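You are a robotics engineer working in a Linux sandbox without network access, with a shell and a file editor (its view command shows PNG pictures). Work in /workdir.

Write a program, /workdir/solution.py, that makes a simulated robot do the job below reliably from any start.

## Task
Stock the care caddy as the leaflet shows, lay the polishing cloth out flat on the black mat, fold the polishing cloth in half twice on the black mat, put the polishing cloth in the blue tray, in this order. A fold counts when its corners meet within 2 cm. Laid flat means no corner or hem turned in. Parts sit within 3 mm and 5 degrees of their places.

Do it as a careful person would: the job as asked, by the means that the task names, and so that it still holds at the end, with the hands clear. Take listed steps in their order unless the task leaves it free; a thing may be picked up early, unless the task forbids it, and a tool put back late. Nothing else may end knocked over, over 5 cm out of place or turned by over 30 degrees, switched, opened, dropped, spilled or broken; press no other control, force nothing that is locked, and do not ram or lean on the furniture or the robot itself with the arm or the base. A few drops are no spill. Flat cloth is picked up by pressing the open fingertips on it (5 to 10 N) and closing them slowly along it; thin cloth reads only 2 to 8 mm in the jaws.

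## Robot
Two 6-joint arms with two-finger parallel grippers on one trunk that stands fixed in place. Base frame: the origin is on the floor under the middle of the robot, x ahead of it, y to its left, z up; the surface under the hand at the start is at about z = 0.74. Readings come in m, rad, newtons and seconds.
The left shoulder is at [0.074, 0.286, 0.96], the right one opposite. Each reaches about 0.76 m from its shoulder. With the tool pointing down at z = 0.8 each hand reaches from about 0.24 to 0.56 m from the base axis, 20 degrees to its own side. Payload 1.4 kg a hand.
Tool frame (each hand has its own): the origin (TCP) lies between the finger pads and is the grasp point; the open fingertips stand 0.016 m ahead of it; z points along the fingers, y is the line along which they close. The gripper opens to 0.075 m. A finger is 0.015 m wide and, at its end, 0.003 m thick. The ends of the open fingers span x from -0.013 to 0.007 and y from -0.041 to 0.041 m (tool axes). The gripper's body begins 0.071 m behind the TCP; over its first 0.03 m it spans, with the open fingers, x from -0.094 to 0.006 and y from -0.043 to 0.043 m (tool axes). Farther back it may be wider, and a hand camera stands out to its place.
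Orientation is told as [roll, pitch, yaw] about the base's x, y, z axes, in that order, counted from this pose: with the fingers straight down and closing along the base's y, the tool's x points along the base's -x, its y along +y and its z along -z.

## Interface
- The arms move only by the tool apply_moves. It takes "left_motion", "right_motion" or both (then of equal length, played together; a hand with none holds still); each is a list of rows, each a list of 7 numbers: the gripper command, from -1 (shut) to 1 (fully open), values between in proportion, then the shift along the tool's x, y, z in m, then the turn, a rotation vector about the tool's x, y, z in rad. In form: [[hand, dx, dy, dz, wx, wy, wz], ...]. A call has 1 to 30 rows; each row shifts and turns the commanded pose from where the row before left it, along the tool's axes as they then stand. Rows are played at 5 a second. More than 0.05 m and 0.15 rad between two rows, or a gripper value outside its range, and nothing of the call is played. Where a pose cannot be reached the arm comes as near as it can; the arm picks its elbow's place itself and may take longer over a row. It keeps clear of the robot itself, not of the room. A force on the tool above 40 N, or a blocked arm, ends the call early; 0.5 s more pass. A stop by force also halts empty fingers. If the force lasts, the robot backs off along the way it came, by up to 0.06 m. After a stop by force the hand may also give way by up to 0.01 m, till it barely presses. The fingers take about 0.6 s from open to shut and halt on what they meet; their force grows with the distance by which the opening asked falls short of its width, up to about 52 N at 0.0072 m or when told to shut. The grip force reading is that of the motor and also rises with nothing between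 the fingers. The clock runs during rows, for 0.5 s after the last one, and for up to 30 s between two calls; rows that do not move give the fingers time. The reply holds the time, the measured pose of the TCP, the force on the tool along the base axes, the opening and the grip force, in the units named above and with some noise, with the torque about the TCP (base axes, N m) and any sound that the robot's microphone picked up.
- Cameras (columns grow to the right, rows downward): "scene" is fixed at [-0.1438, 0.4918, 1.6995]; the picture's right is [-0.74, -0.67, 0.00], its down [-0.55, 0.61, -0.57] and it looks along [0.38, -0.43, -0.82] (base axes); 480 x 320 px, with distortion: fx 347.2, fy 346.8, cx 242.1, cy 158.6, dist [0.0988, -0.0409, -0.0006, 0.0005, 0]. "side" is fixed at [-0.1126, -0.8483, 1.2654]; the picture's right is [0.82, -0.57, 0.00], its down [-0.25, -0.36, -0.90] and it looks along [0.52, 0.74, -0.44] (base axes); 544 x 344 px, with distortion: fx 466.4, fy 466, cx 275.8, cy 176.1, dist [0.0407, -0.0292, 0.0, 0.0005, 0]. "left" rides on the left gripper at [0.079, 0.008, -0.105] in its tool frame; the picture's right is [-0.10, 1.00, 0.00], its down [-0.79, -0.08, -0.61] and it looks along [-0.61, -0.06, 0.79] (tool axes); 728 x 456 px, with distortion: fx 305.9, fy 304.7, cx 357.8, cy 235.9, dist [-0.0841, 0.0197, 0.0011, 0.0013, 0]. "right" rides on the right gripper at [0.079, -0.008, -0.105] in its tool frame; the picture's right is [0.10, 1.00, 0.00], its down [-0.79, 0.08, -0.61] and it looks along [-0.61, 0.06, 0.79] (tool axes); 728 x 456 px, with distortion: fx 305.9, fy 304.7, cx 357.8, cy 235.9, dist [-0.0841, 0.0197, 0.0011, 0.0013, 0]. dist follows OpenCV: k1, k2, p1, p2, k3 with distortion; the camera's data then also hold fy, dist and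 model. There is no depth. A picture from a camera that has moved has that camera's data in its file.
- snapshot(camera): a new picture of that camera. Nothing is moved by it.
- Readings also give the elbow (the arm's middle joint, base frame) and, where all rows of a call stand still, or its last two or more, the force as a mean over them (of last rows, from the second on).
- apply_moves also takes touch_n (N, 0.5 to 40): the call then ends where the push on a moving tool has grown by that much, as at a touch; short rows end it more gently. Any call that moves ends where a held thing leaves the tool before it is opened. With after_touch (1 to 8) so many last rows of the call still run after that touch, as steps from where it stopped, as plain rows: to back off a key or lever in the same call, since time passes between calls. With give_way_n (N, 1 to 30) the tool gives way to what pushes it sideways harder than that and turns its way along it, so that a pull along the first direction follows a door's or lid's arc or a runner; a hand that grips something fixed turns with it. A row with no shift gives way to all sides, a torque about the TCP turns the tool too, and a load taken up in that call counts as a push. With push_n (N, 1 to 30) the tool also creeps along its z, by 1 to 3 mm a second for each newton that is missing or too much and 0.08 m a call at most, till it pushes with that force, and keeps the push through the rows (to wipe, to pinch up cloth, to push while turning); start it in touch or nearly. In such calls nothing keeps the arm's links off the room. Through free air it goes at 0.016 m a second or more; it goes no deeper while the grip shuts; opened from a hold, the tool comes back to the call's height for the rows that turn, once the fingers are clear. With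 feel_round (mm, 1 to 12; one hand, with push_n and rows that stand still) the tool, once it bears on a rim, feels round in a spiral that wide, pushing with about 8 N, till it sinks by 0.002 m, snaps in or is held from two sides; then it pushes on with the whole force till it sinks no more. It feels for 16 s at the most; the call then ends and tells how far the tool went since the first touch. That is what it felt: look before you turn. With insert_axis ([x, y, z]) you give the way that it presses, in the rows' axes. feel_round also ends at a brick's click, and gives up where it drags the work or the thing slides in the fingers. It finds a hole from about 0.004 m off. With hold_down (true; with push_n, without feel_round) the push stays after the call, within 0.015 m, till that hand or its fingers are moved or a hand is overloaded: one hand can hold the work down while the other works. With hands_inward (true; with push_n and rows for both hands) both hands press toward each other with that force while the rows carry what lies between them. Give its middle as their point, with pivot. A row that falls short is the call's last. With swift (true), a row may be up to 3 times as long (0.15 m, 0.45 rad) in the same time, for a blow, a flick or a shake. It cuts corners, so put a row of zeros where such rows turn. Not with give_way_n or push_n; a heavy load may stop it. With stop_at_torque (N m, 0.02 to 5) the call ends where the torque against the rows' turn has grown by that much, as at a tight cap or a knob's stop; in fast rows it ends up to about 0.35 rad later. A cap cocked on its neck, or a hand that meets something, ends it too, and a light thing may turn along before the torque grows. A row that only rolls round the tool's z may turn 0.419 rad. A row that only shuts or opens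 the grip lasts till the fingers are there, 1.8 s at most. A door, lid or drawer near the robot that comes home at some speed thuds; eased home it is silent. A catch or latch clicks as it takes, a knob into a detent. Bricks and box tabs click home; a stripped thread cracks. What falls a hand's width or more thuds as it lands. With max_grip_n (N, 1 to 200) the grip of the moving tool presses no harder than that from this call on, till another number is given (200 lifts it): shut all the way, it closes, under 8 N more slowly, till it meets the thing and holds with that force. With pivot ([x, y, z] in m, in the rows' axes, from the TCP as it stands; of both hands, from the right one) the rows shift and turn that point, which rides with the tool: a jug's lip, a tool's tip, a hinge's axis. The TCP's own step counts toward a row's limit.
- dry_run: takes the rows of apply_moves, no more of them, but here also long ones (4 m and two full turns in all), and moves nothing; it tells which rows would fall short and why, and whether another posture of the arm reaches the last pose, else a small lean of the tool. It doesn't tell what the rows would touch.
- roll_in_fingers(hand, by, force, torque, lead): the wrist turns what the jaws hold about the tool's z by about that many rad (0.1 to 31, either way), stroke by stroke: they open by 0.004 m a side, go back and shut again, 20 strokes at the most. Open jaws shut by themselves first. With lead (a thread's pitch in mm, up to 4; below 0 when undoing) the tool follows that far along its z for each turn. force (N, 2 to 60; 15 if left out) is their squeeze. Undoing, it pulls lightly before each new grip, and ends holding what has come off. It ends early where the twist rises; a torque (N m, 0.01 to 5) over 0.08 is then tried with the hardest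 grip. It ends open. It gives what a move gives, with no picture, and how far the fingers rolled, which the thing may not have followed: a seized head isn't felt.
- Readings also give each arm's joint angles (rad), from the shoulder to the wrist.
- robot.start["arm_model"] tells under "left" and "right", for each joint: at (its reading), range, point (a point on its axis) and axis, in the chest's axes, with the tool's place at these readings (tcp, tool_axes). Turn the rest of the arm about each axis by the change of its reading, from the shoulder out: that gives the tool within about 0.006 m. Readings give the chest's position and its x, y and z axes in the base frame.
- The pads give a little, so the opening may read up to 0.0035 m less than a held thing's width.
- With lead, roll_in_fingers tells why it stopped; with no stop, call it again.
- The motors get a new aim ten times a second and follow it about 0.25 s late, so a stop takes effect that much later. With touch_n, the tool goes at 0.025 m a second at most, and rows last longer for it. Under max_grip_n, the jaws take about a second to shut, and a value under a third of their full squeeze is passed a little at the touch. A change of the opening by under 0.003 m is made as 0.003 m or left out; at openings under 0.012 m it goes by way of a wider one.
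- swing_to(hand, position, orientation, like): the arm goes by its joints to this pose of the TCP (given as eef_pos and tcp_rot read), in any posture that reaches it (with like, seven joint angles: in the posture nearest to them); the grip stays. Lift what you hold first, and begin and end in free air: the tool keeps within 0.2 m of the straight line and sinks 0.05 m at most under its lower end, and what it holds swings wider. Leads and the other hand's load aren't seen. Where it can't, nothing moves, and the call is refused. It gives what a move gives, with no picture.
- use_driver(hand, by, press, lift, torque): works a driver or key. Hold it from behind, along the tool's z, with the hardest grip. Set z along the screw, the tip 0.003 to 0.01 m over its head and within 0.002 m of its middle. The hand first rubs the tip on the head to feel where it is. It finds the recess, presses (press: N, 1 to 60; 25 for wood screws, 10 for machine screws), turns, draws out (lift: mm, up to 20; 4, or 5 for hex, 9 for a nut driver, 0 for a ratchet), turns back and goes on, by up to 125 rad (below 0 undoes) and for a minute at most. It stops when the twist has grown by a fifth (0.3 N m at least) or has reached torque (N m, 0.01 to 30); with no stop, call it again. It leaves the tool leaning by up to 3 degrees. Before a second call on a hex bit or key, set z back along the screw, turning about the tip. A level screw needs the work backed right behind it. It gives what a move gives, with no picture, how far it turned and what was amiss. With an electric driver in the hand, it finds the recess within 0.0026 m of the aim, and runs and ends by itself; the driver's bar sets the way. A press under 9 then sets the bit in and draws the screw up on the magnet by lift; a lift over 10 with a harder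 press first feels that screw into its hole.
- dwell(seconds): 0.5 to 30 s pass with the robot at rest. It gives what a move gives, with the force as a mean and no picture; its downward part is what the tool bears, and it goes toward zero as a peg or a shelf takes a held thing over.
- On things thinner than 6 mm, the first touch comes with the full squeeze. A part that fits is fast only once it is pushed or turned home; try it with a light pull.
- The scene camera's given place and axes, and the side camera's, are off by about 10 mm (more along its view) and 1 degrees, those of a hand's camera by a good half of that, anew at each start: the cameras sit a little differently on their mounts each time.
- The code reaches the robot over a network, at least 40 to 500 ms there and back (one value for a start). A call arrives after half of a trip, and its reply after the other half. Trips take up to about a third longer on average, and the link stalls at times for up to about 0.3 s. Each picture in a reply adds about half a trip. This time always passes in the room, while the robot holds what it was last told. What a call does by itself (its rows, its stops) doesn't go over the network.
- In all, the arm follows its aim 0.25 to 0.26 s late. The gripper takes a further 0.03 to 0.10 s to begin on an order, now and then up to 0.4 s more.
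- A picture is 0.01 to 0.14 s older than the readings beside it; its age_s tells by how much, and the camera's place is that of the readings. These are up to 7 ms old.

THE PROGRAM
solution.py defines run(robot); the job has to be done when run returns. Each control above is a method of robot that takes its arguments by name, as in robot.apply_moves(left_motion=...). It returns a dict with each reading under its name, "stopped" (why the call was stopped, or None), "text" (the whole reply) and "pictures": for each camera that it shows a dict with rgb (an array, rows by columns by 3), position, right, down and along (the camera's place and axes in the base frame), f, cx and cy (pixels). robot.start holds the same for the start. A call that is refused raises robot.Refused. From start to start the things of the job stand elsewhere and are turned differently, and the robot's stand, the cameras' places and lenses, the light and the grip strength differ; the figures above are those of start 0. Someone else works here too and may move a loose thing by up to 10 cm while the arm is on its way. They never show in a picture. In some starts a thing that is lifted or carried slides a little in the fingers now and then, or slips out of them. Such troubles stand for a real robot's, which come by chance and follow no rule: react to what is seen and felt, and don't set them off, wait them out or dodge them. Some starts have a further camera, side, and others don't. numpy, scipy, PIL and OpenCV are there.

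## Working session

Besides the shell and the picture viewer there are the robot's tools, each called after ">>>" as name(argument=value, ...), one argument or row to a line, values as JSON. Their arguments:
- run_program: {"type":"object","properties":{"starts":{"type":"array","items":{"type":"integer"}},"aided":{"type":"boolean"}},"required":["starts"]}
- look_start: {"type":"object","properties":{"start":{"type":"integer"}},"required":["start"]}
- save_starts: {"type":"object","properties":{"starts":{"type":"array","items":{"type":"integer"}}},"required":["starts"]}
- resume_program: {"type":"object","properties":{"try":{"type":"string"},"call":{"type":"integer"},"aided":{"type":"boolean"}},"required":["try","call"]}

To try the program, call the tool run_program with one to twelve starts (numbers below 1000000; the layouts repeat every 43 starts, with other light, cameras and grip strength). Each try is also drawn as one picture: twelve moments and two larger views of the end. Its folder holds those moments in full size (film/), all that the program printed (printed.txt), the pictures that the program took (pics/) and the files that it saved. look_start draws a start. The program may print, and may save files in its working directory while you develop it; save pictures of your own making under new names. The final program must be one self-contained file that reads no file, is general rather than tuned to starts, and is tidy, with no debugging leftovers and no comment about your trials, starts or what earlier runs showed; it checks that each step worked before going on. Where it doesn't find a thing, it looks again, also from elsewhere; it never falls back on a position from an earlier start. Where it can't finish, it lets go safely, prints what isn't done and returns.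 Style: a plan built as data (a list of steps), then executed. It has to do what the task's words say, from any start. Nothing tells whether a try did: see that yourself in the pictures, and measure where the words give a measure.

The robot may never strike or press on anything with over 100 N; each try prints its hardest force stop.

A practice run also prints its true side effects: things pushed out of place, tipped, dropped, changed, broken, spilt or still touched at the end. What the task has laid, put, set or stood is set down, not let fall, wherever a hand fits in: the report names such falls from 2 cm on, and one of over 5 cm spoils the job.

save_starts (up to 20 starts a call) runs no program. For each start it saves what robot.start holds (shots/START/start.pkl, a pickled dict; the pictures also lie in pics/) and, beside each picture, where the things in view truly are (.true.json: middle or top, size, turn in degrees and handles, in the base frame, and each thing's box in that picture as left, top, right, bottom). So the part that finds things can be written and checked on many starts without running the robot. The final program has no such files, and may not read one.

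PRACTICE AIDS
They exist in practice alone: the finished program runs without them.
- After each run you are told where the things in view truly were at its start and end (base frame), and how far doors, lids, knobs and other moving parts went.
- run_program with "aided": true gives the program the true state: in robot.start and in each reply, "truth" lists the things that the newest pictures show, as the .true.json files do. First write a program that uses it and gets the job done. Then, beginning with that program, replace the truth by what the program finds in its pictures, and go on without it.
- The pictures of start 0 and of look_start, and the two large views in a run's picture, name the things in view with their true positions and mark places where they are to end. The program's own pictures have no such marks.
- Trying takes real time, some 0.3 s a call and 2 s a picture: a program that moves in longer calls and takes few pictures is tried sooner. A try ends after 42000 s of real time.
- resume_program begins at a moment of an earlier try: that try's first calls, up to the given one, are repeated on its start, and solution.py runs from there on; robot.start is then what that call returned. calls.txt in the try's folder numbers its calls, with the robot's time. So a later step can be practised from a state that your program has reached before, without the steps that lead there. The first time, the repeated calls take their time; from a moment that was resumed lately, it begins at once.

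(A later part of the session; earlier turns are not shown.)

```bash
cd /workdir && cat src/g_cloth_sight.py && cat runs/160_start5/log.txt | cut -c1-260 && sed -n 1,200p runs/160_start5/calls.log | cut -c1-220 | head -90
```

```text
class Tip:
    """A pointed place on the cloth's outline, the way into the cloth from it, and the chance that it is a corner."""

    def __init__(self, point, inward, index, chance=1.0):
        self.point, self.inward, self.index, self.chance = point, inward, index, chance


class Footprint:
    """The cloth as seen from above, put together from pictures."""

    def __init__(self, views, centre, half, z, things=(), step=0.001, walls=()):
        self.grid, self.step = level_grid([*centre[:2], 0], (half, half), step, z), step
        lowest = np.full(self.grid.shape[:2], np.inf, np.float32)
        for view in views:
            pixels = view.project(self.grid)
            hidden = np.any([view.hidden] + [view.covered_by(thing.corners(), 4) for thing in things], axis=0)
            seen = sample((~hidden).astype(np.float32), pixels) > 0.99
            lowest = np.where(seen, np.minimum(lowest, sample(view.cached(clothiness), pixels)), lowest)
        for wall in walls:
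            lowest[wall.distance(self.grid) < 0] = 0
        self.known = np.isfinite(lowest)
        mask = cv2.morphologyEx((self.known & (lowest > 1)).astype(np.uint8), cv2.MORPH_OPEN, None)
        count, labels, stats, _ = cv2.connectedComponentsWithStats(mask)
        self.area, self.middle, self.outline, self.free = 0.0, np.array(centre), np.zeros((0, 3)), np.zeros(0, bool)
        if count > 1:
            self.mask = ndimage.binary_fill_holes(labels == 1 + np.argmax(stats[1:, cv2.CC_STAT_AREA]))
            self.area = self.mask.sum() * step ** 2
            self.middle = self.grid[self.mask].mean(axis=0)
            self.trace()

    def trace(self):
        """The outline, anticlockwise at even steps, and which of its points are truly the cloth's edge."""
        contour = max(cv2.findContours(self.mask.astype(np.uint8), cv2.RETR_EXTERNAL, cv2.CHAIN_APPROX_NONE)[0], key=len)[:, 0]
        free = ndimage.binary_erosion(self.known, iterations=3)[contour[:, 1], contour[:, 0]]
        points = ndimage.gaussian_filter1d(self.grid[contour[:, 1], contour[:, 0]], 1.0, axis=0, mode="wrap")
        if np.cross(points - self.middle, np.roll(points, -1, axis=0) - self.middle)[:, 2].sum() < 0:
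            points, free = points[::-1], free[::-1]
        run = np.r_[0, np.cumsum(np.linalg.norm(np.diff(points, axis=0, append=points[:1]), axis=1))]
        at = np.arange(0, run[-1], self.step)
        self.outline = np.column_stack([np.interp(at, run, np.r_[column, column[0]]) for column in points.T])
        self.free = np.interp(at, run, np.r_[free, free[0]]) > 0.99

    def at(self, index):
        return self.outline[index % len(self.outline)]

    def straight_run(self, index, way, tolerance=0.004):
        """For how many steps the outline runs straight on from a point."""
        best = 0
        for length in range(20, min(320, len(self.outline) // 2), 5):
            piece = self.at(index + way * np.arange(3, length))
            if np.ptp(piece @ np.cross(UP, unit(piece[-1] - piece[0]))) > tolerance + 0.02 * length * self.step:
                break
            best = length
        return best

    def tips(self, span=22, widest=2.3):
        if len(self.outline) < 6 * span:
            return []
        back, ahead = (np.roll(self.outline, k, axis=0) - self.outline for k in (span, -span))
        angles = np.arctan2(np.cross(ahead, back)[:, 2], np.sum(ahead * back, axis=1)) % (2 * math.pi)
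        sharpest = angles == ndimage.minimum_filter1d(angles, 2 * span + 1, mode="wrap")
        clear = ndimage.minimum_filter1d(self.free, span + 1, mode="wrap")
        found = []
        for i in np.flatnonzero(sharpest & clear & (angles < widest)):
            inward = unit(unit(back[i]) + unit(ahead[i]))
            index = i - 8 + np.argmin(self.at(i + np.arange(-8, 9)) @ inward)
            around = self.mask[np.linalg.norm(self.grid - self.at(index), axis=2) < 0.05].mean()
            odds = math.exp(3.8 - 15.5 * around - 2.6 * max(angles[i] - 1.7, 0) + 34 * self.area)
            found.append(Tip(self.at(index), inward, index, odds / (1 + odds)))
        return found

    def hem_chance(self, first, second):
        """The chance that two tips are the ends of one hem."""
        length, count = apart(first.point, second.point), len(self.outline)
        run = abs(wrap(first.index - second.index, count)) * self.step
        beside = (self.outline - first.point) @ np.cross(UP, unit(second.point - first.point))
        odds = 4 * first.chance * second.chance * math.exp(
            -18 * min(beside.max(), -beside.min()) - 40 * max(run - 0.3, 0) - 10 * max(0.26 - length, 0) - 89 * max(length - 0.285, 0))
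        return odds / (1 + odds)

    def corner(self, near, inward, reach):
        """Where the two hems that run toward a place would meet, or None if they are not both in view."""
        offsets, meeting = self.outline[self.free] - near, np.array(near)
        hems = [rot(turn * UP) @ inward for turn in (math.pi / 4, -math.pi / 4)]
        for along, across in (hems, hems[::-1]):
            on_hem = (np.abs(offsets @ along - reach) < 0.03) & (np.abs(offsets @ across) < 0.03)
            if on_hem.sum() < 12:
                return None
            meeting += np.median(offsets[on_hem] @ across) * across
        return meeting

    def bluntness(self, near, inward, depth=0.01):
        """How much seems cut off the square corner near a place."""
        offsets = self.grid[self.mask] - near
        within = offsets[np.linalg.norm(offsets, axis=1) < 0.06] @ inward
        return np.sum(within < within.min() + depth) * self.step ** 2 / (2 * depth) - depth / 2 if len(within) else 0.06

    def outermost(self, near, outward, within=0.045):
        """The point of the cloth's edge near a place that lies farthest in a direction, or None if it is not in view."""
        close = np.flatnonzero(np.linalg.norm((self.outline - near)[:, :2], axis=1) < within)
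        index = close[np.argmax(self.outline[close] @ outward)] if len(close) else None
        return self.outline[index] if index is not None and self.free[index] and apart(self.outline[index], near) < within - 0.003 else None


class Quad:
    """The four straight sides that best fit a footprint; its corners go anticlockwise from the near right one."""

    def __init__(self, footprint):
        outline = footprint.outline
        box = cv2.boxPoints(cv2.minAreaRect((outline[:, :2] * 1000).astype(np.float32))) / 1000
        box = np.column_stack([box, outline[:4, 2]])
        box = box[np.argsort(heading(box - box.mean(axis=0)))]
        lines, self.dent = [], 0.0
        for start, end, last in zip(box, np.roll(box, -1, axis=0), np.roll(box, 1, axis=0)):
            along, across = [(outline - start) @ way / (way @ way) for way in (end - start, last - start)]
            on_side = (np.abs(along - 0.5) < 0.36) & (across < 0.5)
            slope, offset = np.polyfit(along[on_side], across[on_side], 1) if on_side.sum() > 10 else (0, 0)
            lines.append(np.cross(*[at_height(start + s * (end - start) + (offset + slope * s) * (last - start), 1) for s in (0, 1)]))
            self.dent = max(self.dent, np.max((across - offset - slope * along)[on_side], initial=0) * apart(start, last))
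        meetings = np.cross(lines, np.roll(lines, 1, axis=0))
        self.corners = np.array([at_height(point / point[2], box[0, 2]) for point in meetings])
        self.middle = self.corners.mean(axis=0)
        edges = np.roll(self.corners, -1, axis=0) - self.corners
        self.sides = np.linalg.norm(edges, axis=1)
        self.inwards = np.array([unit(unit(after) - unit(before)) for after, before in zip(edges, np.roll(edges, 1, axis=0))])
        self.missing = np.array([np.min((outline - corner) @ inward) for corner, inward in zip(self.corners, self.inwards)])
        self.blunt = np.array([footprint.bluntness(corner, inward) for corner, inward in zip(self.corners, self.inwards)])
        self.yaw = heading(edges[0] - edges[2] + np.cross(edges[1] - edges[3], UP))
        self.size = np.array([self.sides[::2].mean(), self.sides[1::2].mean()])
        self.box = np.array([apart(*box[:2]), apart(*box[1:3])])
        self.fill = footprint.area / self.box.prod()


def clothiness(rgb):
    """Over 1 where the picture shows the yellow cloth."""
    yellow = yellowness(rgb)
    logs = log_colours(rgb)
    tint = np.median(np.append(yellow[(np.abs(yellow) < 0.25) & (np.abs(greenness(rgb)) < 0.1)], 0.0))
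    glare = np.clip((np.exp(logs[..., :2].min(axis=2)) - 215) / 30, 0, 1)
    needed = 0.30 - 0.24 * glare
    return (np.minimum((yellow - tint) / needed, 3) * (logs[..., 0] > logs[..., 1] - 0.1)).astype(np.float32)
[149 t273.9 r9] STATE Fr open 0.52 area 0.0424 sides [146,290,143,290] fill 0.986 dent 1 yaw -0 box [147,292] mat 1 MEET {21:9,30:2} z [7,1,3,9] xy [[53,-148],[63,137],[54,137],[52,-149]]
[156 t286.4 r41]    ST touched 0:[73,-148,7] 1:[83,137,1] 2:[74,137,3] 3:[72,-149,9] z 5 w [0] top 13 F [-0.  1.  3.]
[158 t289.5 r58]    set back left [0,0,1]
[160 t290.9 r66]    ST set back 0:[76,-149,8] 1:[85,132,1] 2:[77,133,3] 3:[75,-149,9] z 64 w [0] top 13 F [ 0. -1. -1.]
[162 t294.7 r73]    lean 22 slip [1,0,1] [0,-2,7]
[168 t303.2 r92]       edge [-45,-41,-29,-27,-15]
[168 t303.2 r92]    stand [3,2,1] deep -81 aside 16 tilt 10 F [-1.8  1.5  0.4]
[175 t312.2 r125]       edge [-124,-120,-112,-108,-98]
[175 t312.2 r125]    stand [-1,-3,12] deep -160 aside -33 tilt -3 F [-1.2  1.3  0.1]
[182 t321.4 r158]       edge [89,91,94,96,108]
[182 t321.4 r158]    stand [-15,1,4] deep 51 aside 7 tilt 6 F [-1.7  1.7  0.8]
[189 t330.4 r189]       edge [60,63,65,65,77]
[189 t330.4 r189]    stand [-12,-2,4] deep 23 aside -24 tilt 8 F [-2.1  1.8  0.6]
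[192 t334.0 r207]    ST pressed 0:[-15,-143,7] 1:[-4,141,1] 2:[-12,142,3] 3:[-16,-144,9] z 6 w [379] top 13 F [-1.  1.  4.]
[196 t340.0 r252]    ST far 0:[-1,-129,7] 1:[19,120,1] 2:[14,120,3] 3:[-1,-127,8] z 26 w [21] top 36 F [-2.  2. -0.]
[197 t340.0 r259]    held ['left'] end 146 drawn 8
[198 t344.6 r286] CK
[200 t347.0 r305]    near [26,1,3] edge -17 ends 287 far ends [-137,-136] hand [115,-14,13]
[210 t361.2 r451]    ST pinched 0:[101,-145,6] 1:[135,97,1] 2:[130,98,3] 3:[103,-142,7] z 13 w [27] top 32 F [ 0. -1. -2.]
[210 t361.2 r451] CK
[210 t361.2 r451]     left [0, 0, 0, 0, 0, 0, 0, 0, 0]
[210 t361.2 r451]     right [0, 0, 0, 0, 0, 0, 0, 0, 0]
[212 t364.5 r493]    ST lay3 0:[108,-52,49] 1:[109,-25,37] 2:[96,-15,38] 3:[121,-58,65] z 173 w [27] top 188 F [ 0.  0. -1.]
[214 t369.3 r536]    ST lay9 0:[121,-132,8] 1:[113,-135,2] 2:[115,-123,1] 3:[124,-129,10] z 16 w [27] top 28 F [-2. -2.  0.]
[220 t379.9 r574] STATE Gr open 0.27 area 0.0216 sides [152,147,144,141] fill 0.948 dent 2 yaw -0 box [154,148] mat 1 at [[2,-2,9],[-4,-6,2],[-1,7,1],[4,2,11]] MAX 14 xy 13
[220 t379.9 r574] END
147 273.9 go l tips [307,141,317] aim [-2,2,5] F [0.6,0.7,0.6] w 75.0 tilt 119 | r tips [304,-272,319] aim [0,-2,3] F [-0.5,0.0,-1.0] w 75.0 tilt -255 |
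151 280.7 go l tips [378,-46,37] aim [-77,189,279] F [-0.4,0.2,1.0] w 0.0 tilt 5 | r tips [270,-483,238] aim [28,198,78] F [1.6,0.0,-0.6] w 75.0 tilt -7 |
152 282.3 go l tips [376,-44,9] aim [-1,-5,24] F [0.3,-0.1,0.6] w 0.0 tilt 5 | r tips [270,-483,238] aim [1,-3,-1] F [-0.2,1.6,-1.5] w 75.0 tilt -7 |
153 283.5 trim l tips [374,-45,9] aim [-2,2,-7] F [0.3,-0.2,0.5] w 0.0 tilt 2 | r tips [270,-483,238] aim [1,-3,-1] F [-1.2,0.3,-0.8] w 75.0 tilt -7 |
154 284.7 go l tips [374,-45,5] aim [-2,-2,6] F [-2.2,2.0,3.2] w 0.0 tilt 2 | r tips [270,-483,238] aim [1,-3,-1] F [-0.7,0.3,0.3] w 75.0 tilt -7 |
155 286.4 touch l tips [374,-45,5] aim [-4,1,-10] F [-0.0,0.6,3.3] w 0.0 tilt 2 | r tips [270,-483,238] aim [1,-3,-1] F [-0.4,0.4,-0.5] w 75.0 tilt -7 |
157 288.4 go l tips [372,-45,6] aim [-3,1,-9] F [1.4,-0.4,1.5] w 0.0 tilt 0 | r tips [270,-483,238] aim [1,-3,-1] F [-0.2,0.3,0.3] w 75.0 tilt -7 |
158 289.5 go l tips [367,-45,6] aim [1,-2,0] F [2.5,-1.1,1.3] w 0.0 tilt 0 | r tips [270,-483,238] aim [1,-2,-1] F [-1.0,0.3,0.3] w 75.0 tilt -7 |
159 290.9 go l tips [367,-42,64] aim [-4,-5,-58] F [0.5,-1.1,-0.8] w 0.0 tilt 2 | r tips [270,-483,238] aim [1,-2,-1] F [-0.2,0.0,-0.8] w 75.0 tilt -7 |
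161 294.7 go l tips [432,-44,86] aim [-56,-1,-10] F [1.7,-1.8,0.2] w 37.9 tilt 8 | r tips [350,-221,159] aim [-77,-253,78] F [0.1,0.5,1.4] w 44.9 tilt 2 |
163 297.7 go l tips [465,-46,15] aim [-29,3,78] F [-0.6,-0.1,0.4] w 37.9 tilt 1 | r tips [350,-221,158] aim [-1,-1,-4] F [0.4,-0.4,0.4] w 44.9 tilt 2 |
164 298.8 trim l tips [467,-48,12] aim [-4,5,-5] F [0.8,-0.5,0.1] w 37.9 tilt -2 | r tips [350,-221,158] aim [-1,-1,-4] F [0.0,-0.5,0.2] w 44.9 tilt 3 |
165 300.1 trim l tips [464,-45,8] aim [6,-4,2] F [2.2,-2.8,0.0] w 37.9 tilt 5 | r tips [350,-221,158] aim [-1,-1,-4] F [0.2,-0.1,0.1] w 44.9 tilt 3 |
166 301.3 trim l tips [466,-46,13] aim [-2,2,-3] F [-1.7,2.5,0.0] w 37.9 tilt 5 | r tips [350,-221,158] aim [-1,-1,-4] F [-0.3,-0.3,1.2] w 44.9 tilt 3 |
167 303.2 stand_on_edge l tips [469,-45,4] aim [-3,0,6] F [-1.8,1.5,0.4] w 37.9 tilt 10 | r tips [349,-221,158] aim [-1,-1,-4] F [0.2,-0.3,0.3] w 44.9 tilt 3 |
169 305.2 go l tips [467,-41,9] aim [3,-4,-10] F [-1.5,-1.0,-0.8] w 37.9 tilt 25 | r tips [349,-221,158] aim [0,-1,-3] F [0.0,0.1,0.0] w 44.9 tilt 3 |
170 306.8 go l tips [460,-44,8] aim [13,-1,18] F [-0.3,-0.5,-0.2] w 37.9 tilt 9 | r tips [349,-221,158] aim [0,-1,-3] F [-0.1,-0.1,0.4] w 44.9 tilt 3 |
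171 307.9 trim l tips [461,-49,14] aim [-5,6,-14] F [-0.5,1.3,0.4] w 37.9 tilt 4 | r tips [349,-221,158] aim [0,-1,-3] F [-0.7,-1.3,-0.1] w 44.9 tilt 3 |
172 309.1 trim l tips [459,-47,8] aim [2,-3,4] F [1.1,-0.4,-0.1] w 37.9 tilt 9 | r tips [349,-221,158] aim [0,-1,-3] F [0.5,0.1,-0.1] w 44.9 tilt 3 |
173 310.2 trim l tips [458,-46,10] aim [0,-3,0] F [0.2,-0.2,-0.8] w 37.9 tilt 14 | r tips [349,-221,158] aim [0,-1,-3] F [-0.1,0.5,0.6] w 44.9 tilt 1 |
174 312.2 stand_on_edge l tips [465,-49,15] aim [-2,1,5] F [-1.2,1.3,0.1] w 37.9 tilt -2 | r tips [349,-221,158] aim [0,-1,-3] F [0.1,0.1,0.5] w 44.9 tilt 1 |
176 314.2 go l tips [470,-53,27] aim [-6,5,-9] F [-0.6,1.4,0.2] w 37.9 tilt -8 | r tips [349,-221,158] aim [0,-1,-3] F [0.0,0.7,1.1] w 44.9 tilt 1 |
177 315.8 go l tips [456,-48,7] aim [14,-3,30] F [0.6,-0.2,4.4] w 37.9 tilt -5 | r tips [349,-221,157] aim [0,-1,-3] F [-0.1,-0.2,0.3] w 44.9 tilt 1 |
178 317.0 trim l tips [445,-43,8] aim [7,-3,-9] F [2.0,-1.1,0.4] w 37.9 tilt 2 | r tips [349,-221,157] aim [0,-1,-3] F [0.0,0.0,0.7] w 44.9 tilt 1 |
179 318.2 trim l tips [443,-43,11] aim [1,-2,0] F [0.5,0.6,0.0] w 37.9 tilt 9 | r tips [349,-221,157] aim [0,-1,-3] F [-0.2,-0.4,0.6] w 44.9 tilt 1 |
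180 319.4 trim l tips [448,-45,16] aim [-4,0,-4] F [-1.0,0.4,-0.1] w 37.9 tilt 6 | r tips [349,-221,157] aim [0,-1,-3] F [0.6,-0.6,-0.1] w 44.9 tilt 1 |
181 321.4 stand_on_edge l tips [451,-45,7] aim [-3,2,3] F [-1.7,1.7,0.8] w 37.9 tilt 6 | r tips [349,-221,157] aim [0,-1,-3] F [0.1,0.1,0.2] w 44.9 tilt 1 |
183 323.4 go l tips [451,-45,14] aim [-1,2,-12] F [1.1,-0.5,-0.7] w 37.9 tilt 13 | r tips [349,-221,157] aim [0,-1,-3] F [-0.5,0.2,-0.4] w 44.9 tilt 1 |
184 325.0 go l tips [452,-45,11] aim [3,-2,18] F [-0.2,0.4,0.4] w 37.9 tilt 5 | r tips [349,-221,157] aim [0,-1,-3] F [-0.1,0.2,0.4] w 44.9 tilt 1 |
185 326.1 trim l tips [451,-46,10] aim [-1,5,-6] F [0.2,-0.3,0.2] w 37.9 tilt 4 | r tips [349,-221,157] aim [0,-1,-3] F [0.2,0.2,0.2] w 44.9 tilt 1 |
186 327.3 trim l tips [449,-43,9] aim [1,-4,3] F [0.5,-0.5,-0.8] w 37.9 tilt 10 | r tips [348,-221,157] aim [0,-1,-3] F [-0.8,-0.4,-0.4] w 44.9 tilt 1 |
187 328.5 trim l tips [452,-49,17] aim [-4,9,-7] F [-1.2,1.3,-0.1] w 37.9 tilt 4 | r tips [348,-221,157] aim [0,-1,-3] F [0.0,-0.6,-0.4] w 44.9 tilt 1 |
188 330.4 stand_on_edge l tips [454,-49,7] aim [-4,2,3] F [-2.1,1.8,0.6] w 37.9 tilt 8 | r tips [348,-221,157] aim [0,-1,-3] F [0.1,-0.1,0.1] w 44.9 tilt 1 |
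190 332.6 go l tips [458,-51,6] aim [-5,4,-3] F [-0.9,-0.9,8.5] w 37.9 tilt -6 | r tips [348,-221,157] aim [1,-1,-3] F [0.1,-0.3,1.2] w 44.9 tilt 1 |
191 334.0 go l tips [457,-52,6] aim [-7,10,-19] F [-1.1,0.7,4.4] w 37.9 tilt -7 | r tips [348,-221,157] aim [1,-1,-3] F [-0.9,-0.3,1.7] w 44.9 tilt 1 |
194 338.6 gather l tips [460,-53,7] aim [-8,7,-13] F [-0.4,0.5,3.1] w 2.1 tilt -11 | r tips [348,-221,157] aim [1,-1,-2] F [-0.0,-0.0,0.2] w 44.9 tilt -1 |
195 340.0 go l tips [461,-56,26] aim [-9,10,-32] F [-2.3,1.7,-0.3] w 2.1 tilt -1 | r tips [348,-221,157] aim [1,-1,-2] F [0.3,0.9,0.1] w 44.9 tilt -1 |
198 344.6 go l tips [463,-57,16] aim [-8,-11,16] F [-1.0,0.5,-0.1] w 2.0 tilt -812 | r tips [348,-222,157] aim [1,0,-2] F [0.1,-0.1,1.2] w 44.9 tilt -1 |
199 347.0 go l tips [463,-57,16] aim [-6,4,-5] F [-0.4,0.2,0.2] w 2.0 tilt -812 | r tips [323,-42,63] aim [25,-172,94] F [-1.0,-1.1,-0.8] w 44.9 tilt 1 |
201 349.8 go l tips [463,-57,16] aim [-6,4,-4] F [-0.2,-0.3,0.4] w 2.0 tilt -812 | r tips [344,-45,9] aim [-18,4,55] F [0.1,0.2,0.7] w 44.9 tilt -8 |
202 351.0 trim l tips [463,-57,16] aim [-6,4,-4] F [0.5,-1.0,0.0] w 2.0 tilt -813 | r tips [340,-46,7] aim [0,-3,-4] F [-0.4,0.0,-0.7] w 44.9 tilt -14 |
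203 352.1 trim l tips [463,-57,16] aim [-6,4,-4] F [0.6,-0.2,0.4] w 2.0 tilt -811 | r tips [344,-42,11] aim [-9,-7,-4] F [-0.8,-0.3,0.3] w 44.9 tilt -9 |
204 353.3 trim l tips [463,-57,16] aim [-5,4,-4] F [-0.9,0.2,1.1] w 2.0 tilt -811 | r tips [344,-41,10] aim [1,1,0] F [1.8,-0.1,0.6] w 44.9 tilt -3 |
205 354.9 go l tips [463,-57,16] aim [-5,4,-4] F [0.3,0.1,0.7] w 2.0 tilt -811 | r tips [342,-42,6] aim [-1,-1,5] F [-0.7,-2.1,8.9] w 44.9 tilt -6 |
206 356.2 go l tips [463,-56,16] aim [-5,4,-4] F [-0.5,-0.6,0.6] w 2.0 tilt -811 | r tips [343,-42,6] aim [-4,-3,-11] F [-0.8,-0.9,4.5] w 44.9 tilt -4 |
207 357.6 go l tips [463,-56,16] aim [-5,4,-4] F [0.0,-0.1,0.7] w 2.0 tilt -811 | r tips [343,-43,5] aim [-1,-2,-2] F [-0.4,-0.9,11.7] w 44.9 tilt -4 |
208 360.0 gather l tips [462,-56,15] aim [-5,4,-4] F [-0.1,-0.2,0.4] w 2.0 tilt -811 | r tips [344,-39,5] aim [-6,-7,-15] F [-0.8,-1.1,9.1] w 2.7 tilt 12 |
209 361.2 go l tips [462,-56,15] aim [-5,4,-4] F [0.0,0.0,0.4] w 2.0 tilt -811 | r tips [341,-42,13] aim [-2,-5,-22] F [0.2,-1.0,-1.7] w 2.7 tilt -7 |
211 364.5 go l tips [464,-55,169] aim [-8,3,-157] F [0.0,-0.3,-1.0] w 2.0 tilt -808 | r tips [342,-43,173] aim [1,2,-149] F [0.0,0.1,-1.0] w 2.7 tilt -10 |
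213 369.3 go l tips [466,82,14] aim [0,-132,165] F [-1.1,-0.7,0.2] w 2.0 tilt -804 | r tips [342,85,16] aim [-1,-126,163] F [-1.8,-1.7,0.4] w 2.7 tilt -6 |
215 371.8 set_grips l tips [465,82,14] aim [-2,4,-4] F [-0.9,0.1,0.6] w 18.3 tilt -807 | r tips [340,85,13] aim [0,0,-3] F [-0.9,-1.4,0.6] w 18.1 tilt -12 |
216 373.6 go l tips [465,121,12] aim [-3,-35,-2] F [-1.4,-0.7,0.8] w 18.3 tilt -804 | r tips [339,123,12] aim [0,-38,-2] F [-1.5,-3.6,-0.3] w 18.1 tilt -11 |
217 375.2 go l tips [464,146,62] aim [-3,-21,-53] F [-0.7,-0.7,-0.5] w 18.3 tilt -798 | r tips [332,125,68] aim [6,-3,-58] F [-0.4,-0.3,-0.3] w 18.1 tilt -22 |
218 379.9 go l tips [307,140,317] aim [162,19,-242] F [-0.5,-0.2,-0.7] w 75.0 tilt 112 | r tips [304,-273,314] aim [42,390,-231] F [0.5,0.5,-0.4] w 75.0 tilt -254 |
```

```bash
cd /workdir && ls -t dev/*.py | head -50 | tr '\n' ' '; grep -l "def f11\|def f6\|def farstrip\|def strip" dev/*.py; for r in 078 079 080 081 083 084 085 094 098 099 100; do echo "== $r"; cut -c1-200 runs/${r}_start*/log.txt | head -6; done
```

```text
dev/x_dev.py dev/t1.py dev/t_f2.py dev/tp.py dev/x_a.py dev/g3.py dev/off.py dev/t_mid.py dev/g2.py dev/undefined.py dev/x_v.py dev/t_two.py dev/t_end.py dev/jw.py dev/x_k.py dev/ar.py dev/t_arch.py dev/hh.py dev/gg.py dev/t_tr.py dev/x_smoke.py dev/t_f1.py dev/t.py dev/x_r.py dev/ff.py dev/x_q.py dev/x_smoke2.py dev/t_face2.py dev/x_p.py dev/t_face.py dev/zz.py dev/t_roll.py dev/hooks.py dev/x_h.py dev/x_s.py dev/t_f.py dev/x_sim.py dev/x_two.py dev/t_sim.py dev/t_two5.py dev/t_two4.py dev/t_two3.py dev/t_two2.py dev/t_turn.py dev/st.py dev/t_drift.py dev/t_blunt.py dev/x_e.py dev/x_c.py dev/t_free.py dev/x_a.py
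dev/x_f.py
dev/x_two.py
== 078
[105 t163.8 r5] STATE Fr open 0.5 area 0.0425 sides [146,290,146,291] fill 0.973 dent 4 yaw -2 box [150,292] mat 1 MEET {21:1,30:17}
[108 t167.6 r9]    strip [[3,3,0],[2,3,0]] 290
[119 t185.2 r99]    ST pre w 4.8 R [-96,-136,-13] [-97,-136,-15] L [-91,142,3] [-97,146,-11] d [167,168,168,175]
[121 t186.8 r109]    ST drag w 4.8 R [-118,-116,-17] [-119,-115,-19] L [-114,122,-1] [-122,125,-16] d [166,166,167,175]
[125 t191.0 r123]    ST ridge w 49.8 R [-119,-115,5] [-120,-115,4] L [-115,123,23] [-123,126,7] d [165,166,170,176]
[126 t191.0 r124]    strip [[62,25,0],[53,-20,0]] 245
== 079
[171 t279.1 r5] STATE Fr open 0.5 area 0.0421 sides [144,292,144,289] fill 0.983 dent 1 yaw -3 box [146,293] mat 1 MEET {10:7,32:5}
[174 t283.4 r11]    strip [[-1,-7,0],[4,-3,0]] 293
[185 t298.1 r72]    ST pre w 3.1 R [-98,-121,-10] [-95,-119,-13] L [-83,154,-18] [-87,148,-18] d [157,153,176,172]
[187 t299.7 r82]    ST drag w 3.1 R [-125,-99,-7] [-122,-97,-12] L [-106,138,-16] [-110,131,-16] d [160,157,175,172]
[191 t304.2 r97]    ST ridge w 50.2 R [-129,-96,11] [-127,-94,5] L [-108,140,2] [-111,132,2] d [161,158,177,172]
[192 t304.2 r98]    strip [[39,20,0],[47,-27,0]] 242
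== 080
[105 t163.9 r5] STATE Fr open 0.5 area 0.0425 sides [146,290,146,290] fill 0.972 dent 4 yaw -2 box [150,293] mat 1 MEET {21:1,30:17}
[108 t167.7 r11]    strip [[3,3,0],[1,2,0]] 289
[115 t175.8 r39]    floor 3 lean 0.0
[119 t181.1 r81]    ST drag w 3.0 R [-141,-113,-18] [-142,-113,-19] L [-112,119,-2] [-118,122,-16] d [181,182,163,170]
[126 t188.4 r123]    ST walk w 31.6 R [-77,-125,1] [-77,-124,-1] L [-47,124,17] [-54,128,1] d [147,146,134,139]
[126 t188.4 r123]    z 2 [0.6 0.5 2.2]
== 081
[171 t279.0 r6] STATE Fr open 0.5 area 0.0421 sides [144,292,144,289] fill 0.984 dent 1 yaw -3 box [146,293] mat 1 MEET {10:7,32:5}
[174 t283.1 r12]    strip [[-1,-7,0],[5,-2,0]] 294
[182 t292.7 r55]    floor 6 lean 0.2792526803190927
[186 t302.5 r132]    ST drag w 7.7 R [-130,-111,-9] [-125,-109,-12] L [-83,147,-18] [-89,143,-18] d [171,166,169,169]
[192 t309.4 r167]    ST walk w 32.4 R [-74,-122,0] [-70,-120,-3] L [-24,154,-8] [-29,149,-8] d [143,139,156,152]
[192 t309.4 r167]    z 4 [-0.4  0.  -0.5]
== 083
[105 t163.9 r5] STATE Fr open 0.5 area 0.0425 sides [146,290,146,291] fill 0.972 dent 4 yaw -2 box [150,293] mat 1 MEET {21:1,30:17}
[108 t167.8 r10]    strip [[3,2,0],[2,2,0]] 290
[118 t180.5 r78]    ST drag w 3.0 R [-122,-120,-24] [-123,-120,-25] L [-104,123,-9] [-109,127,-22] d [173,174,161,169]
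[120 t185.0 r109]    ST hang w 3.0 R [-29,-19,-158] [-27,-31,-164] L [-43,67,-141] [-39,49,-155] d [161,169,162,167]
[122 t186.8 r123]    ST glide w 3.0 R [-32,-34,-147] [-33,-46,-147] L [-41,67,-140] [-40,31,-147] d [154,158,160,155]
[124 t190.3 r148]    ST laid w 3.2 R [15,-152,-12] [42,-147,-10] L [-34,-82,-12] [-44,-147,-12] d [153,153,89,153]
== 084
[171 t279.1 r5] STATE Fr open 0.5 area 0.0421 sides [144,292,144,289] fill 0.983 dent 1 yaw -3 box [146,293] mat 1 MEET {10:7,32:5}
[174 t283.3 r11]    strip [[-2,-7,0],[5,-2,0]] 294
[186 t298.8 r74]    ST drag w 3.1 R [-122,-112,-21] [-118,-110,-24] L [-68,150,-29] [-72,146,-29] d [167,163,167,165]
[188 t302.9 r95]    ST hang w 3.1 R [-23,0,-170] [-6,6,-177] L [14,32,-173] [-6,33,-169] d [171,177,176,172]
[190 t304.9 r106]    ST glide w 3.1 R [-47,-45,-149] [-26,-42,-147] L [-9,-30,-149] [-25,-13,-149] d [162,155,152,151]
[192 t308.5 r128]    ST laid w 3.1 R [-61,-156,4] [-39,-162,6] L [-17,-159,-5] [-33,-145,-8] d [168,167,160,149]
== 085
[161 t260.4 r6] STATE Fr open 0.5 area 0.0434 sides [146,293,149,289] fill 0.985 dent 1 yaw -0 box [150,294] mat 1 MEET {21:7,30:16}
[164 t264.9 r13]    strip [[2,0,0],[1,6,0]] 295
[176 t285.5 r132]    ST drag w 4.9 R [-125,-114,-18] [-123,-119,-32] L [-123,106,-24] [-121,108,-32] d [170,174,164,165]
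[178 t290.4 r160]    ST hang w 4.9 R [-57,-17,-170] [-34,-8,-178] L [-26,27,-157] [-39,13,-161] d [180,181,161,166]
[180 t292.8 r173]    ST glide w 4.9 R [-59,-76,-149] [-34,-66,-149] L [-10,13,-149] [-45,-34,-149] d [178,167,150,160]
[182 t296.5 r198]    ST laid w 5.1 R [-74,-162,-4] [-61,-167,-13] L [-15,-111,-13] [-40,-135,-13] d [178,178,113,142]
== 094
[161 t260.4 r9] STATE Fr open 0.5 area 0.0434 sides [146,293,149,289] fill 0.984 dent 1 yaw -0 box [150,294] mat 1 MEET {21:7,30:16}
[171 t283.7 r173]    w 6 lean 0.2792526803190927
[173 t284.9 r183]    ST drag w 6.2 R [-107,-140,1] [-104,-145,-13] L [-114,129,-5] [-112,130,-13] d [176,178,172,172]
[173 t284.9 r183]    drag 28 gathered 8
[175 t286.4 r193]    ST drag w 6.2 R [-108,-138,3] [-106,-143,-11] L [-116,129,-3] [-114,130,-11] d [175,178,173,173]
[175 t286.4 r193]    drag 40 gathered 10
== 098
[171 t279.1 r6] STATE Fr open 0.5 area 0.0421 sides [144,292,144,289] fill 0.983 dent 1 yaw -3 box [146,293] mat 1 MEET {10:7,32:5}
[180 t293.7 r62]    w 4 lean 0.13962634015954636
[181 t293.7 r64]    ST A w 3.6 R [-105,-136,0] [-102,-133,-3] L [-85,147,-7] [-88,141,-6] d [172,168,169,166]
[184 t300.8 r104]    ST over w 55.0 R [-109,-121,10] [-106,-121,7] L [-81,147,2] [-85,140,3] d [164,162,168,164]
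[184 t300.8 r104]    b 5 turn -2 gathered 21
[191 t311.2 r169]    note apply_moves {} {'stopped': 'stopped in row 6 (right hand): the held thing left the tool; the commanded pose is now the measured one', 'stopped in row 6 (right hand)': 'the he
== 099
[161 t260.4 r6] STATE Fr open 0.5 area 0.0434 sides [146,293,149,289] fill 0.984 dent 1 yaw -0 box [150,294] mat 1 MEET {21:7,30:16}
[168 t280.8 r128]    w 5 lean 0.2792526803190927
[169 t280.8 r131]    ST A w 5.1 R [-97,-143,7] [-95,-148,-8] L [-94,134,-1] [-92,137,-8] d [173,176,164,165]
[172 t288.3 r174]    ST over w 55.1 R [-98,-131,15] [-95,-149,1] L [-97,132,9] [-95,135,1] d [164,177,164,165]
[172 t288.3 r174]    b -6 turn 0 gathered -1
[179 t305.1 r276]    w 3 2
== 100
[105 t163.9 r5] STATE Fr open 0.5 area 0.0425 sides [146,290,146,291] fill 0.972 dent 4 yaw -2 box [150,292] mat 1 MEET {21:1,30:17}
[115 t184.7 r96]    w 0 lean 0.4188790204786391
[116 t184.7 r97]    ST A w 0.0 R [-122,-142,-5] [-123,-142,-6] L [-87,139,7] [-90,143,-4] d [188,188,164,169]
[119 t192.0 r129]    ST over w 55.0 R [-121,-145,5] [-123,-145,3] L [-87,136,17] [-90,140,7] d [189,190,163,167]
[119 t192.0 r129]    b -4 turn -6 gathered -4
[126 t201.8 r177]    w 0 8
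```

```bash
cd /workdir && cut -c1-220 runs/159_start5/log.txt; ./py dev/off.py 151; cat dev/off.py
```

```text
[126 t233.7 r10] STATE Sr open 0.99 area 0.0807 sides [286,285,279,281] fill 0.968 dent 4 yaw -1 off [7,-1] miss [0,4,1,2] blunt [3,4,3,2] true [-13,7,9,-6] z [1,1,1,1]
[146 t270.8 r182] STATE Fr open 0.52 area 0.0424 sides [146,289,144,290] fill 0.988 dent 1 yaw -1 box [147,291] mat 1 MEET {21:8,30:2} z [7,1,3,8] xy [[52,-148],[62,137],[54,137],[50,-149]]
[153 t283.2 r218]    ST touched 0:[71,-149,7] 1:[81,136,1] 2:[73,136,3] 3:[69,-150,8] z 5 w [0] top 13 F [-0. -1.  3.]
[155 t286.4 r231]    set back left [1,-2,1]
[157 t287.7 r238]    ST set back 0:[75,-150,8] 1:[86,132,1] 2:[78,132,3] 3:[74,-151,8] z 63 w [0] top 13 F [ 1. -1. -0.]
[159 t291.7 r243]    slip [1,-1,1] [-2,-2,8]
[162 t296.7 r254]       edge [-12,-2,0,1,5]
[162 t296.7 r254]    stand [-1,2,2] deep -47 aside 21 tilt 8
[165 t301.1 r273]       edge [-7,-1,1,4,11]
[165 t301.1 r273]    stand [-3,0,3] deep -46 aside -4 tilt 5
[168 t305.4 r293]       edge [94,104,105,106,124]
[168 t305.4 r293]    stand [-11,0,3] deep 59 aside 0 tilt 5
[171 t309.7 r312]       edge [-116,59,71,74,86]
[171 t309.7 r312]    stand [-7,0,3] deep 14 aside 4 tilt 5
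[174 t314.1 r331]       edge [-254,53,55,56,81]
[174 t314.1 r331]    stand [-4,-1,2] deep 8 aside -15 tilt 0
[177 t317.6 r351]    ST pressed 0:[-23,-144,7] 1:[-1,141,1] 2:[-8,139,3] 3:[-23,-143,8] z 6 w [379] top 13 F [-2.  2.  6.]
[180 t322.1 r379]    ST far 0:[7,-127,5] 1:[14,121,1] 2:[7,124,2] 3:[6,-128,7] z 9 w [22] top 24 F [ 1. -1. -1.]
[181 t326.0 r401] CK
[183 t328.4 r415]    near [30,15,3] edge -17 ends 283 far ends [-126,132] hand [109,-8,6]
[191 t340.4 r502]    ST pinched 0:[106,-131,5] 1:[131,104,1] 2:[123,108,2] 3:[111,-120,7] z 18 w [27] top 37 F [ 1.  0. -0.]
[191 t340.4 r502] CK
[191 t340.4 r502]     left [0, 0, 0, 1, 1, 1, 1, 1, 1]
[191 t340.4 r503]     right [0, 0, 0, 1, 1, 1, 1, 1, 1]
[193 t343.8 r525]    ST lay3 0:[87,-42,48] 1:[98,-26,41] 2:[84,3,36] 3:[81,-69,79] z 174 w [27] top 185 F [-1. -1. -0.]
[195 t348.7 r557]    ST lay9 0:[100,-131,25] 1:[103,-117,17] 2:[96,-100,19] 3:[87,-122,24] z 19 w [27] top 37 F [-1. -2.  4.]
[201 t359.1 r594] STATE Gr open 0.27 area 0.0217 sides [155,140,145,154] fill 0.914 dent 8 yaw 4 box [155,153] mat 0 at [[-3,-5,33],[10,-9,15],[2,8,18],[-8,5,21]] MAX 24 xy 23
[201 t359.1 r594] END
151_start11 193.pkl L [-7 16  2] z4 R [18 20 -8] z7
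151_start13 301.pkl L [-7  5 -2] z13 R [ 1 -5 -5] z1
151_start15 210.pkl L [-1  0 -2] z1 R [-2 -2 -3] z3
151_start17 211.pkl L [ 1  1 -1] z12 R [10 -7 -2] z1
151_start18 229.pkl L [  3   7 -13] z1 R [-1 -8 -2] z1
151_start19 141.pkl L [-3 -1 -3] z1 R [ 1  2 -1] z2
151_start2 220.pkl L [ 1 -1 -7] z1 R [-2  9 -4] z10
151_start20 186.pkl L [-4  0 -5] z15 R [2 3 0] z1
151_start21 197.pkl L [-1  1 -2] z3 R [ 2 -1 -8] z1
151_start22 155.pkl L [ 4 -2 -5] z3 R [ 1 -5 -9] z6
151_start22 357.pkl L [ 3  2 -2] z4 R [-2  0 -2] z5
151_start7 171.pkl L [-1 -4 -5] z1 R [-3  0 -2] z1
"""off.py RUN...: signed offsets (bottom less top, x and y) of the corner pairs after each first fold"""
from lib import *
for r in sys.argv[1:]:
  for d in sorted(glob.glob(f'runs/{r}_start*')):
    if not os.path.isdir(d): continue
    fs=sorted(glob.glob(d+'/ck/[0-9]*.pkl'),key=lambda f:int(os.path.basename(f)[:-4])); prev=None
    for f in fs:
        t=pickle.load(open(f,'rb'))['truth'].get('polishing cloth')
        if not t: continue
        k=np.array(t['own_corners'])
        if prev is not None and prev[1]>0.93 and 0.45<t['lies_open']<0.56:
            p=prev[0]; o=np.argsort(p[:,0]); near=sorted(o[:2],key=lambda i:-p[i,1]); far=sorted(o[2:],key=lambda i:-p[i,1])
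            print(os.path.basename(d),os.path.basename(f),*[f"{s} {((k[a]-k[b])*1000).round().astype(int)} z{round((k[a,2]-0.744)*1000)}" for s,a,b in zip('LR',near,far)])
        prev=(k,t['lies_open'])
```

```bash
cd /workdir && cat dev/x_a.py | cut -c1-240 | head -150
```

```text
def far1(h, dy=0, W=48, out=6, F=7.0, ll=25, ly=-90, keep=1.0, lift=40, hold=False):
    cell, quad, R = h.cell, h.quad, math.radians; W, out, dy = W/1000, out/1000, dy/1000
    ahead, left = level(quad.yaw), level(quad.yaw + math.pi/2)
    far = at_height(quad.corners[1:3].mean(axis=0), MAT_Z) + dy*left
    axes = tool_axes(quad.yaw + R(ly), R(ll)); way = -axes[:, 1]
    h.hover({'left': with_tips_at(far + (W/2 - out)*way, axes)}, W, 0.09)
    tag('st aim'); cloth = h.close_up('left', far, 0.2); tag('do')
    off = cloth.outline[cloth.free] - far; sel = (np.abs(off @ left) < 0.045) & (np.abs(off @ ahead) < 0.04)
    far = far + np.median(off[sel] @ ahead)*ahead; say('   edge', I(np.median(off[sel] @ ahead)), 'ends', I([(off @ left).min(), (off @ left).max()]))
    pose = with_tips_at(far + (W/2 - out)*way, axes)
    h.press({'left': pose}, F); stage(h, ['left'], 'pressed')
    g0 = h.hands['left'].goal
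    cell.rig.play({'left': [(shifted(g0, keep*(W - w)/2*way), grip_for(w)) for w in np.linspace(W, 0.006, 7)[1:]] + [(shifted(g0, keep*W/2*way), -1.0)]})
    cell.move({'left': raised(shifted(pose, keep*W/2*way), lift/1000)}, {'left': -1.0}, speed=0.1, persist=True); stage(h, ['left'], 'lifted')
    if not hold:
        cell.move({'left': raised(shifted(pose, keep*W/2*way), 0.008)}, speed=0.1, persist=True)
        cell.set_grips({'left': grip_for(0.06)}, 3); h.lift_off(['left'])
def sweep(h, ll=30, W=46, out=5, F=7.0, keep=1.0, bias=0.035):
    cell, quad, R = h.cell, h.quad, math.radians; W, out = W/1000, out/1000
    ahead, left = level(quad.yaw), level(quad.yaw + math.pi/2)
    far = at_height(quad.corners[1:3].mean(axis=0), MAT_Z)
    h.hover({'left': with_tips_at(far - 0.03*ahead, rolled(tool_axes(quad.yaw), -left, R(ll)))}, W, 0.11)
    tag('st measure'); new = h.edge_middle('left', far, -ahead); say('   middle', I(new - far)); far = new
    axes = tool_axes(quad.yaw - math.pi/2, R(ll))
    cell.travel({'left': cell.above('left', with_tips_at(far - (W/2 - out)*ahead, axes), 0.06)}, rest=1)
    tag('st aim'); cloth = h.close_up('left', far, 0.2); tag('do')
    off = cloth.outline[cloth.free] - far; sel = (np.abs(off @ left) < 0.03) & (np.abs(off @ ahead) < 0.04)
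    far = far + np.median(off[sel] @ ahead)*ahead; say('   edge', I(np.median(off[sel] @ ahead)), 'ends', I([(off @ left).min(), (off @ left).max()]))
    pose = with_tips_at(far - (W/2 - out)*ahead, axes)
    h.press({'left': with_tips_at(tips_of(pose), rot(bias*left) @ axes)}, F)
    g0 = h.hands['left'].goal
    cell.rig.play({'left': [(shifted(g0, -keep*(W - w)/2*ahead), grip_for(w)) for w in np.linspace(W, 0.006, 7)[1:]] + [(shifted(g0, -keep*W/2*ahead), -1.0)]})
    cell.move({'left': raised(shifted(pose, -(keep*W/2 - 0.01)*ahead), 0.015)}, {'left': -1.0}, speed=0.1, persist=True); stage(h, ['left'], 'lifted')
    h.mem = {}; checkpoint(cell, h); say('CK'); return axes
def nearp(h, ry=10, rl=32, W=38, inset=17):
    cell, quad, R = h.cell, h.quad, math.radians; W, inset = W/1000, inset/1000
    ahead = level(quad.yaw); near = at_height(quad.corners[[0, 3]].mean(axis=0), MAT_Z); axes = tool_axes(quad.yaw + R(ry), R(rl))
    cell.move({'right': [with_tips_at(near + inset*ahead + d, axes) for d in ([0, -0.14, 0.14], [0, 0, 0.065])]}, {'right': grip_for(W)}, rest=1, by_joints=True)
    tag('st near'); new = h.edge_middle('right', near, ahead); say('   middle', I(new - near)); tag('do')
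    h.pinch({'right': with_tips_at(new + inset*ahead, axes)}, W, 7.0, 0.018); stage(h, ['right'], 'pinched')
    return axes
def lay2(h, back=0.19, end=0.16, rolls=(0.3, 0.3), apartness=0.0, stops=(3,)):
    cell = h.cell; P = {s: cell.pose(s) for s in SIDES}; T = {s: tips_of(P[s]) for s in SIDES}; Y = level(math.pi/2)
    T['left'] = T['left'] + apartness*level(0.0); say('   hands', I(T['left'] - T['right']))
    ye = h.middle[1] + end; dy = ye - T['right'][1]; ways = {}
    for s, roll in zip(SIDES, rolls):
        st = [(at_height(T[s], MAT_Z + z), 0) for z in (0.07, 0.13, 0.175)]
        st += [(at_height(T[s] + (dy - min(b, back))*Y, MAT_Z + z), r*roll/0.7) for b, z, r in h.LAYING]
        ways[s] = [with_tips_at(p, rolled(P[s][:3, :3], -Y, r)) for p, r in st]
        ways[s] = [p if (n := cell.leaning(s, tips_of(p), p[:3, :3], width=0.01)) is None else n for p in ways[s]]
        say('   ', s, [None if p is None else round(math.degrees(gap(p, P[s])[1])) for p in ways[s]])
    for a, b in itertools.pairwise([0, *stops, 9]): h.carry({s: w[a:b] for s, w in ways.items()}); stage(h, ['right'], f'lay{b}')
    h.let_slip(SIDES, Y)

def f1r(h, spare=5, xe=0.47, rolls=(0.2, 0.4, 0.4, 0.35, 0.3, 0.2), back=0.195):
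    cell, quad = h.cell, h.quad; knob(SPARE=-spare/1000)
    def tracks(side, hem):
        sign = h.hands[side].sign; inward = level(quad.yaw - sign*math.pi/2); point = at_height(hem + h.HEM_INSET*inward, MAT_Z)
        end = np.array([xe, h.best_place()[1] + sign*(apart(point, quad.middle) + 0.005), MAT_Z])
        stations = [(point + rise*UP, quad.yaw, 0.0) for rise in (0.07, 0.13, 0.18)] + [(end + [-min(b, back), 0, rise], 0.0, r) for (b, rise, _), r in zip(h.LAYING, rolls)]
        out = []
        for askew, lean in itertools.product((0.0, 0.2, 0.4), (0.15, 0.27, 0.0)):
            turn = -sign*(math.pi/2 - askew); first = with_tips_at(point, tool_axes(quad.yaw + turn, lean))
            if cell.room_at(side, first, h.HEM_WIDTH) > 0.002:
                poses = [cell.leaning(side, spot, rolled(tool_axes(yaw + turn, lean), level(math.pi), roll), width=0.01) for spot, yaw, roll in stations]
                if not any(pose is None for pose in poses): out.append(Track(side, Grasp(point, inward), 3*askew + abs(lean - 0.15), [first] + poses))
        return out
    team = h.pick(h.teams({side: tracks(side, quad.corners[h.HEMS[side]].mean(axis=0)) for side in SIDES}, 8))
    say('   z', *[I([p[0, 2]/10 for p in t.poses]) for t in team])
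    h.pinch_hems(team)
    spare = (apart(*[cell.tips(side) for side in SIDES]) - apart(*[track.grasp.point for track in team]))/2
    h.carry({track.side: [shifted(pose, -spare*track.grasp.inward) for pose in track.poses[1:]] for track in team})
    h.let_slip(SIDES, level(0.0))
def farp(h, W=38, inset=16, roll=48):
    cell, quad, R = h.cell, h.quad, math.radians; W, inset = W/1000, inset/1000
    ahead, left = level(quad.yaw), level(quad.yaw + math.pi/2); far = at_height(quad.corners[1:3].mean(axis=0), MAT_Z)
    lean = h.on_table('left', far - inset*ahead, [quad.yaw], W)[0]; axes = tool_axes(quad.yaw, lean)
    h.hover({'left': with_tips_at(far - 0.03*ahead, axes)}, W, 0.11)
    new = h.edge_middle('left', far, -ahead); say('   middle', I(new - far), 'lean', round(math.degrees(lean)))
    h.pinch({'left': with_tips_at(new - inset*ahead, axes)}, W, 7.0, 0.018); stage(h, ['left'], 'far')
    cell.move({'left': with_tips_at(cell.tips('left'), rolled(tool_axes(quad.yaw), -left, R(roll)))}, speed=0.1, rest=1)
    h.mem = {}; checkpoint(cell, h); say('CK')
def strip(h, rl=25, W=38, depth=11, F=7.0):
    cell, quad, R = h.cell, h.quad, math.radians; W = W/1000
    ahead = level(quad.yaw); near = at_height(quad.corners[[0, 3]].mean(axis=0), MAT_Z); axes = tool_axes(quad.yaw, R(rl))
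    cell.move({'right': [with_tips_at(near + d, axes) for d in ([0, -0.14, 0.14], [0, 0, 0.07])]}, {'right': grip_for(W)}, rest=1, by_joints=True)
    tag('st near'); new = h.edge_middle('right', near, ahead); say('   middle', I(new - near)); tag('do')
    pose = with_tips_at(new + depth/1000*ahead, axes); hand = h.hands['right']
    h.press({'right': pose}, F); stage(h, ['right'], 'pressed')
    cell.rig.play({'right': [(hand.goal, g) for g in [grip_for(w) for w in np.linspace(W, 0.006, 5)] + [-1.0]]})
    cell.move({'right': raised(pose, 0.02)}, {'right': -1.0}, speed=0.12, persist=True); stage(h, ['right'], 'pinched')
def ruck(h, side='right', W=46, inset=8, high=70, on=15, low=22, op=40):
    cell, quad = h.cell, h.quad; W = W/1000
    ahead = level(quad.yaw); near = at_height(quad.corners[[0, 3]].mean(axis=0), MAT_Z); axes = tool_axes(quad.yaw, h.on_table(side, near + 0.01*ahead, [quad.yaw], W)[0])
    h.hover({side: with_tips_at(near + 0.015*ahead, axes)}, W, 0.11)
    near = h.edge_middle(side, near, ahead); p = near + inset/1000*ahead
    h.pinch({side: with_tips_at(p, axes)}, W, 7.0, 0.02)
    cell.move({side: with_tips_at(p + high/1000*UP + on/1000*ahead, axes)}, speed=0.1, rest=1, persist=True); stage(h, [side], 'high')
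    cell.move({side: with_tips_at(p + low/1000*UP, axes)}, speed=0.1, rest=1, persist=True)
    cell.set_grips({side: grip_for(op/1000)}, 3); h.lift_off([side]); stage(h, [side], 'left')
    h.mem = dict(near=near); checkpoint(cell, h); say('CK')
def onruck(h, side='right', at=75, W=55, hold=True):
    cell, quad = h.cell, h.quad; W = W/1000; ahead, left = level(quad.yaw), level(quad.yaw + math.pi/2)
    p = h.mem['near'] + at/1000*ahead; axes = tool_axes(quad.yaw, h.on_table(side, p, [quad.yaw], W)[0])
    h.hover({side: with_tips_at(p - 0.02*ahead, axes)}, W, 0.11)
    tag('st ruck'); cloth = h.close_up(side, p, 0.2); off = cloth.outline[cloth.free] - p; band = np.abs(off @ ahead) < 0.025; a = off[band] @ left
    ends = np.median(a[a > 0]), np.median(a[a < 0]); say('   ends', I(ends)); p = p + np.mean(ends)*left
    h.pinch({side: with_tips_at(p, axes)}, W, 7.0, 0.04); stage(h, [side], 'pinched')
def lay1(h, side='right', back=0.19, end=0.13, roll=0.6, stops=(3, 6)):
    cell = h.cell; P = cell.pose(side); T = tips_of(P); Y = level(math.pi/2); dy = h.middle[1] + end - T[1]
    st = [(at_height(T, MAT_Z + z), 0) for z in (0.07, 0.13, 0.165)] + [(at_height(T + (dy - min(b, back))*Y, MAT_Z + min(z*0.93, 0.165)), r*roll/0.7) for b, z, r in h.LAYING]
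    way = [cell.leaning(side, p, rolled(P[:3, :3], -Y, r), width=0.01) for p, r in st]
    for a, b in itertools.pairwise([0, *stops, 9]): h.carry({side: way[a:b]}); stage(h, [side], f'lay{b}')
    h.let_slip([side], Y)
HEEL = np.array([0.007, 0, 0.016])
def farstrip(h, lean=28, W=38, depth=5, F=7.0, roll=48, after=8):
    cell, quad, R = h.cell, h.quad, math.radians; W = W/1000; hand = h.hands['left']
    ahead, left = level(quad.yaw), level(quad.yaw + math.pi/2); far = at_height(quad.corners[1:3].mean(axis=0), MAT_Z); axes = tool_axes(quad.yaw, R(lean))
    def heel(p): return frame(axes, p - axes @ HEEL)
    cell.travel({'left': heel(far - 0.04*ahead + 0.09*UP), 'right': cell.home('right')}, {'left': W}, rest=1)
    new = h.edge_middle('left', far, -ahead); say('   middle', I(new - far)); far = new
    cell.move({'left': [heel(far + 0.008*ahead + z*UP) for z in (0.03, 0.008)]}, speed=0.12, rest=1)
    cell.rig.play({'left': [(hand.goal, hand.grip)]*4}, push_n=2.0)
    tag('st touched'); view = cell.look('left'); tag('do'); at = apply(cell.pose('left'), HEEL)
    cloth = Footprint([view], at, 0.06, at[2] + 0.0012, step=0.0005); off = cloth.outline[cloth.free] - at; sel = (np.abs(off @ left) < 0.035) & (np.abs(off @ ahead) < 0.035)
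    slope, x = np.polyfit(off[sel] @ left, off[sel] @ ahead, 1); say('   touch', I(at - far), 'edge', I(x), 'slope', round(slope, 3), 'F', hand.force)
    far = far + ((at - far) @ ahead + x)*ahead; far[2] = at[2]
    pose = heel(far - depth/1000*ahead)
    cell.move({'left': heel(at + 0.008*UP)}, speed=0.1)
    h.press({'left': pose}, F); stage(h, ['left'], 'pressed'); say('   at', I(apply(cell.pose('left'), HEEL) - far))
    cell.rig.play({'left': [(hand.goal, g) for g in [grip_for(w) for w in np.linspace(W, 0.006, 5)] + [-1.0]]})
    cell.move({'left': raised(pose, 0.018)}, {'left': -1.0}, speed=0.12, persist=True); stage(h, ['left'], 'far')
    cell.move({'left': with_tips_at(cell.tips('left'), rolled(tool_axes(quad.yaw, R(after)), -left, R(roll)))}, speed=0.1, rest=1)
    h.mem = {}; checkpoint(cell, h); say('CK')
```

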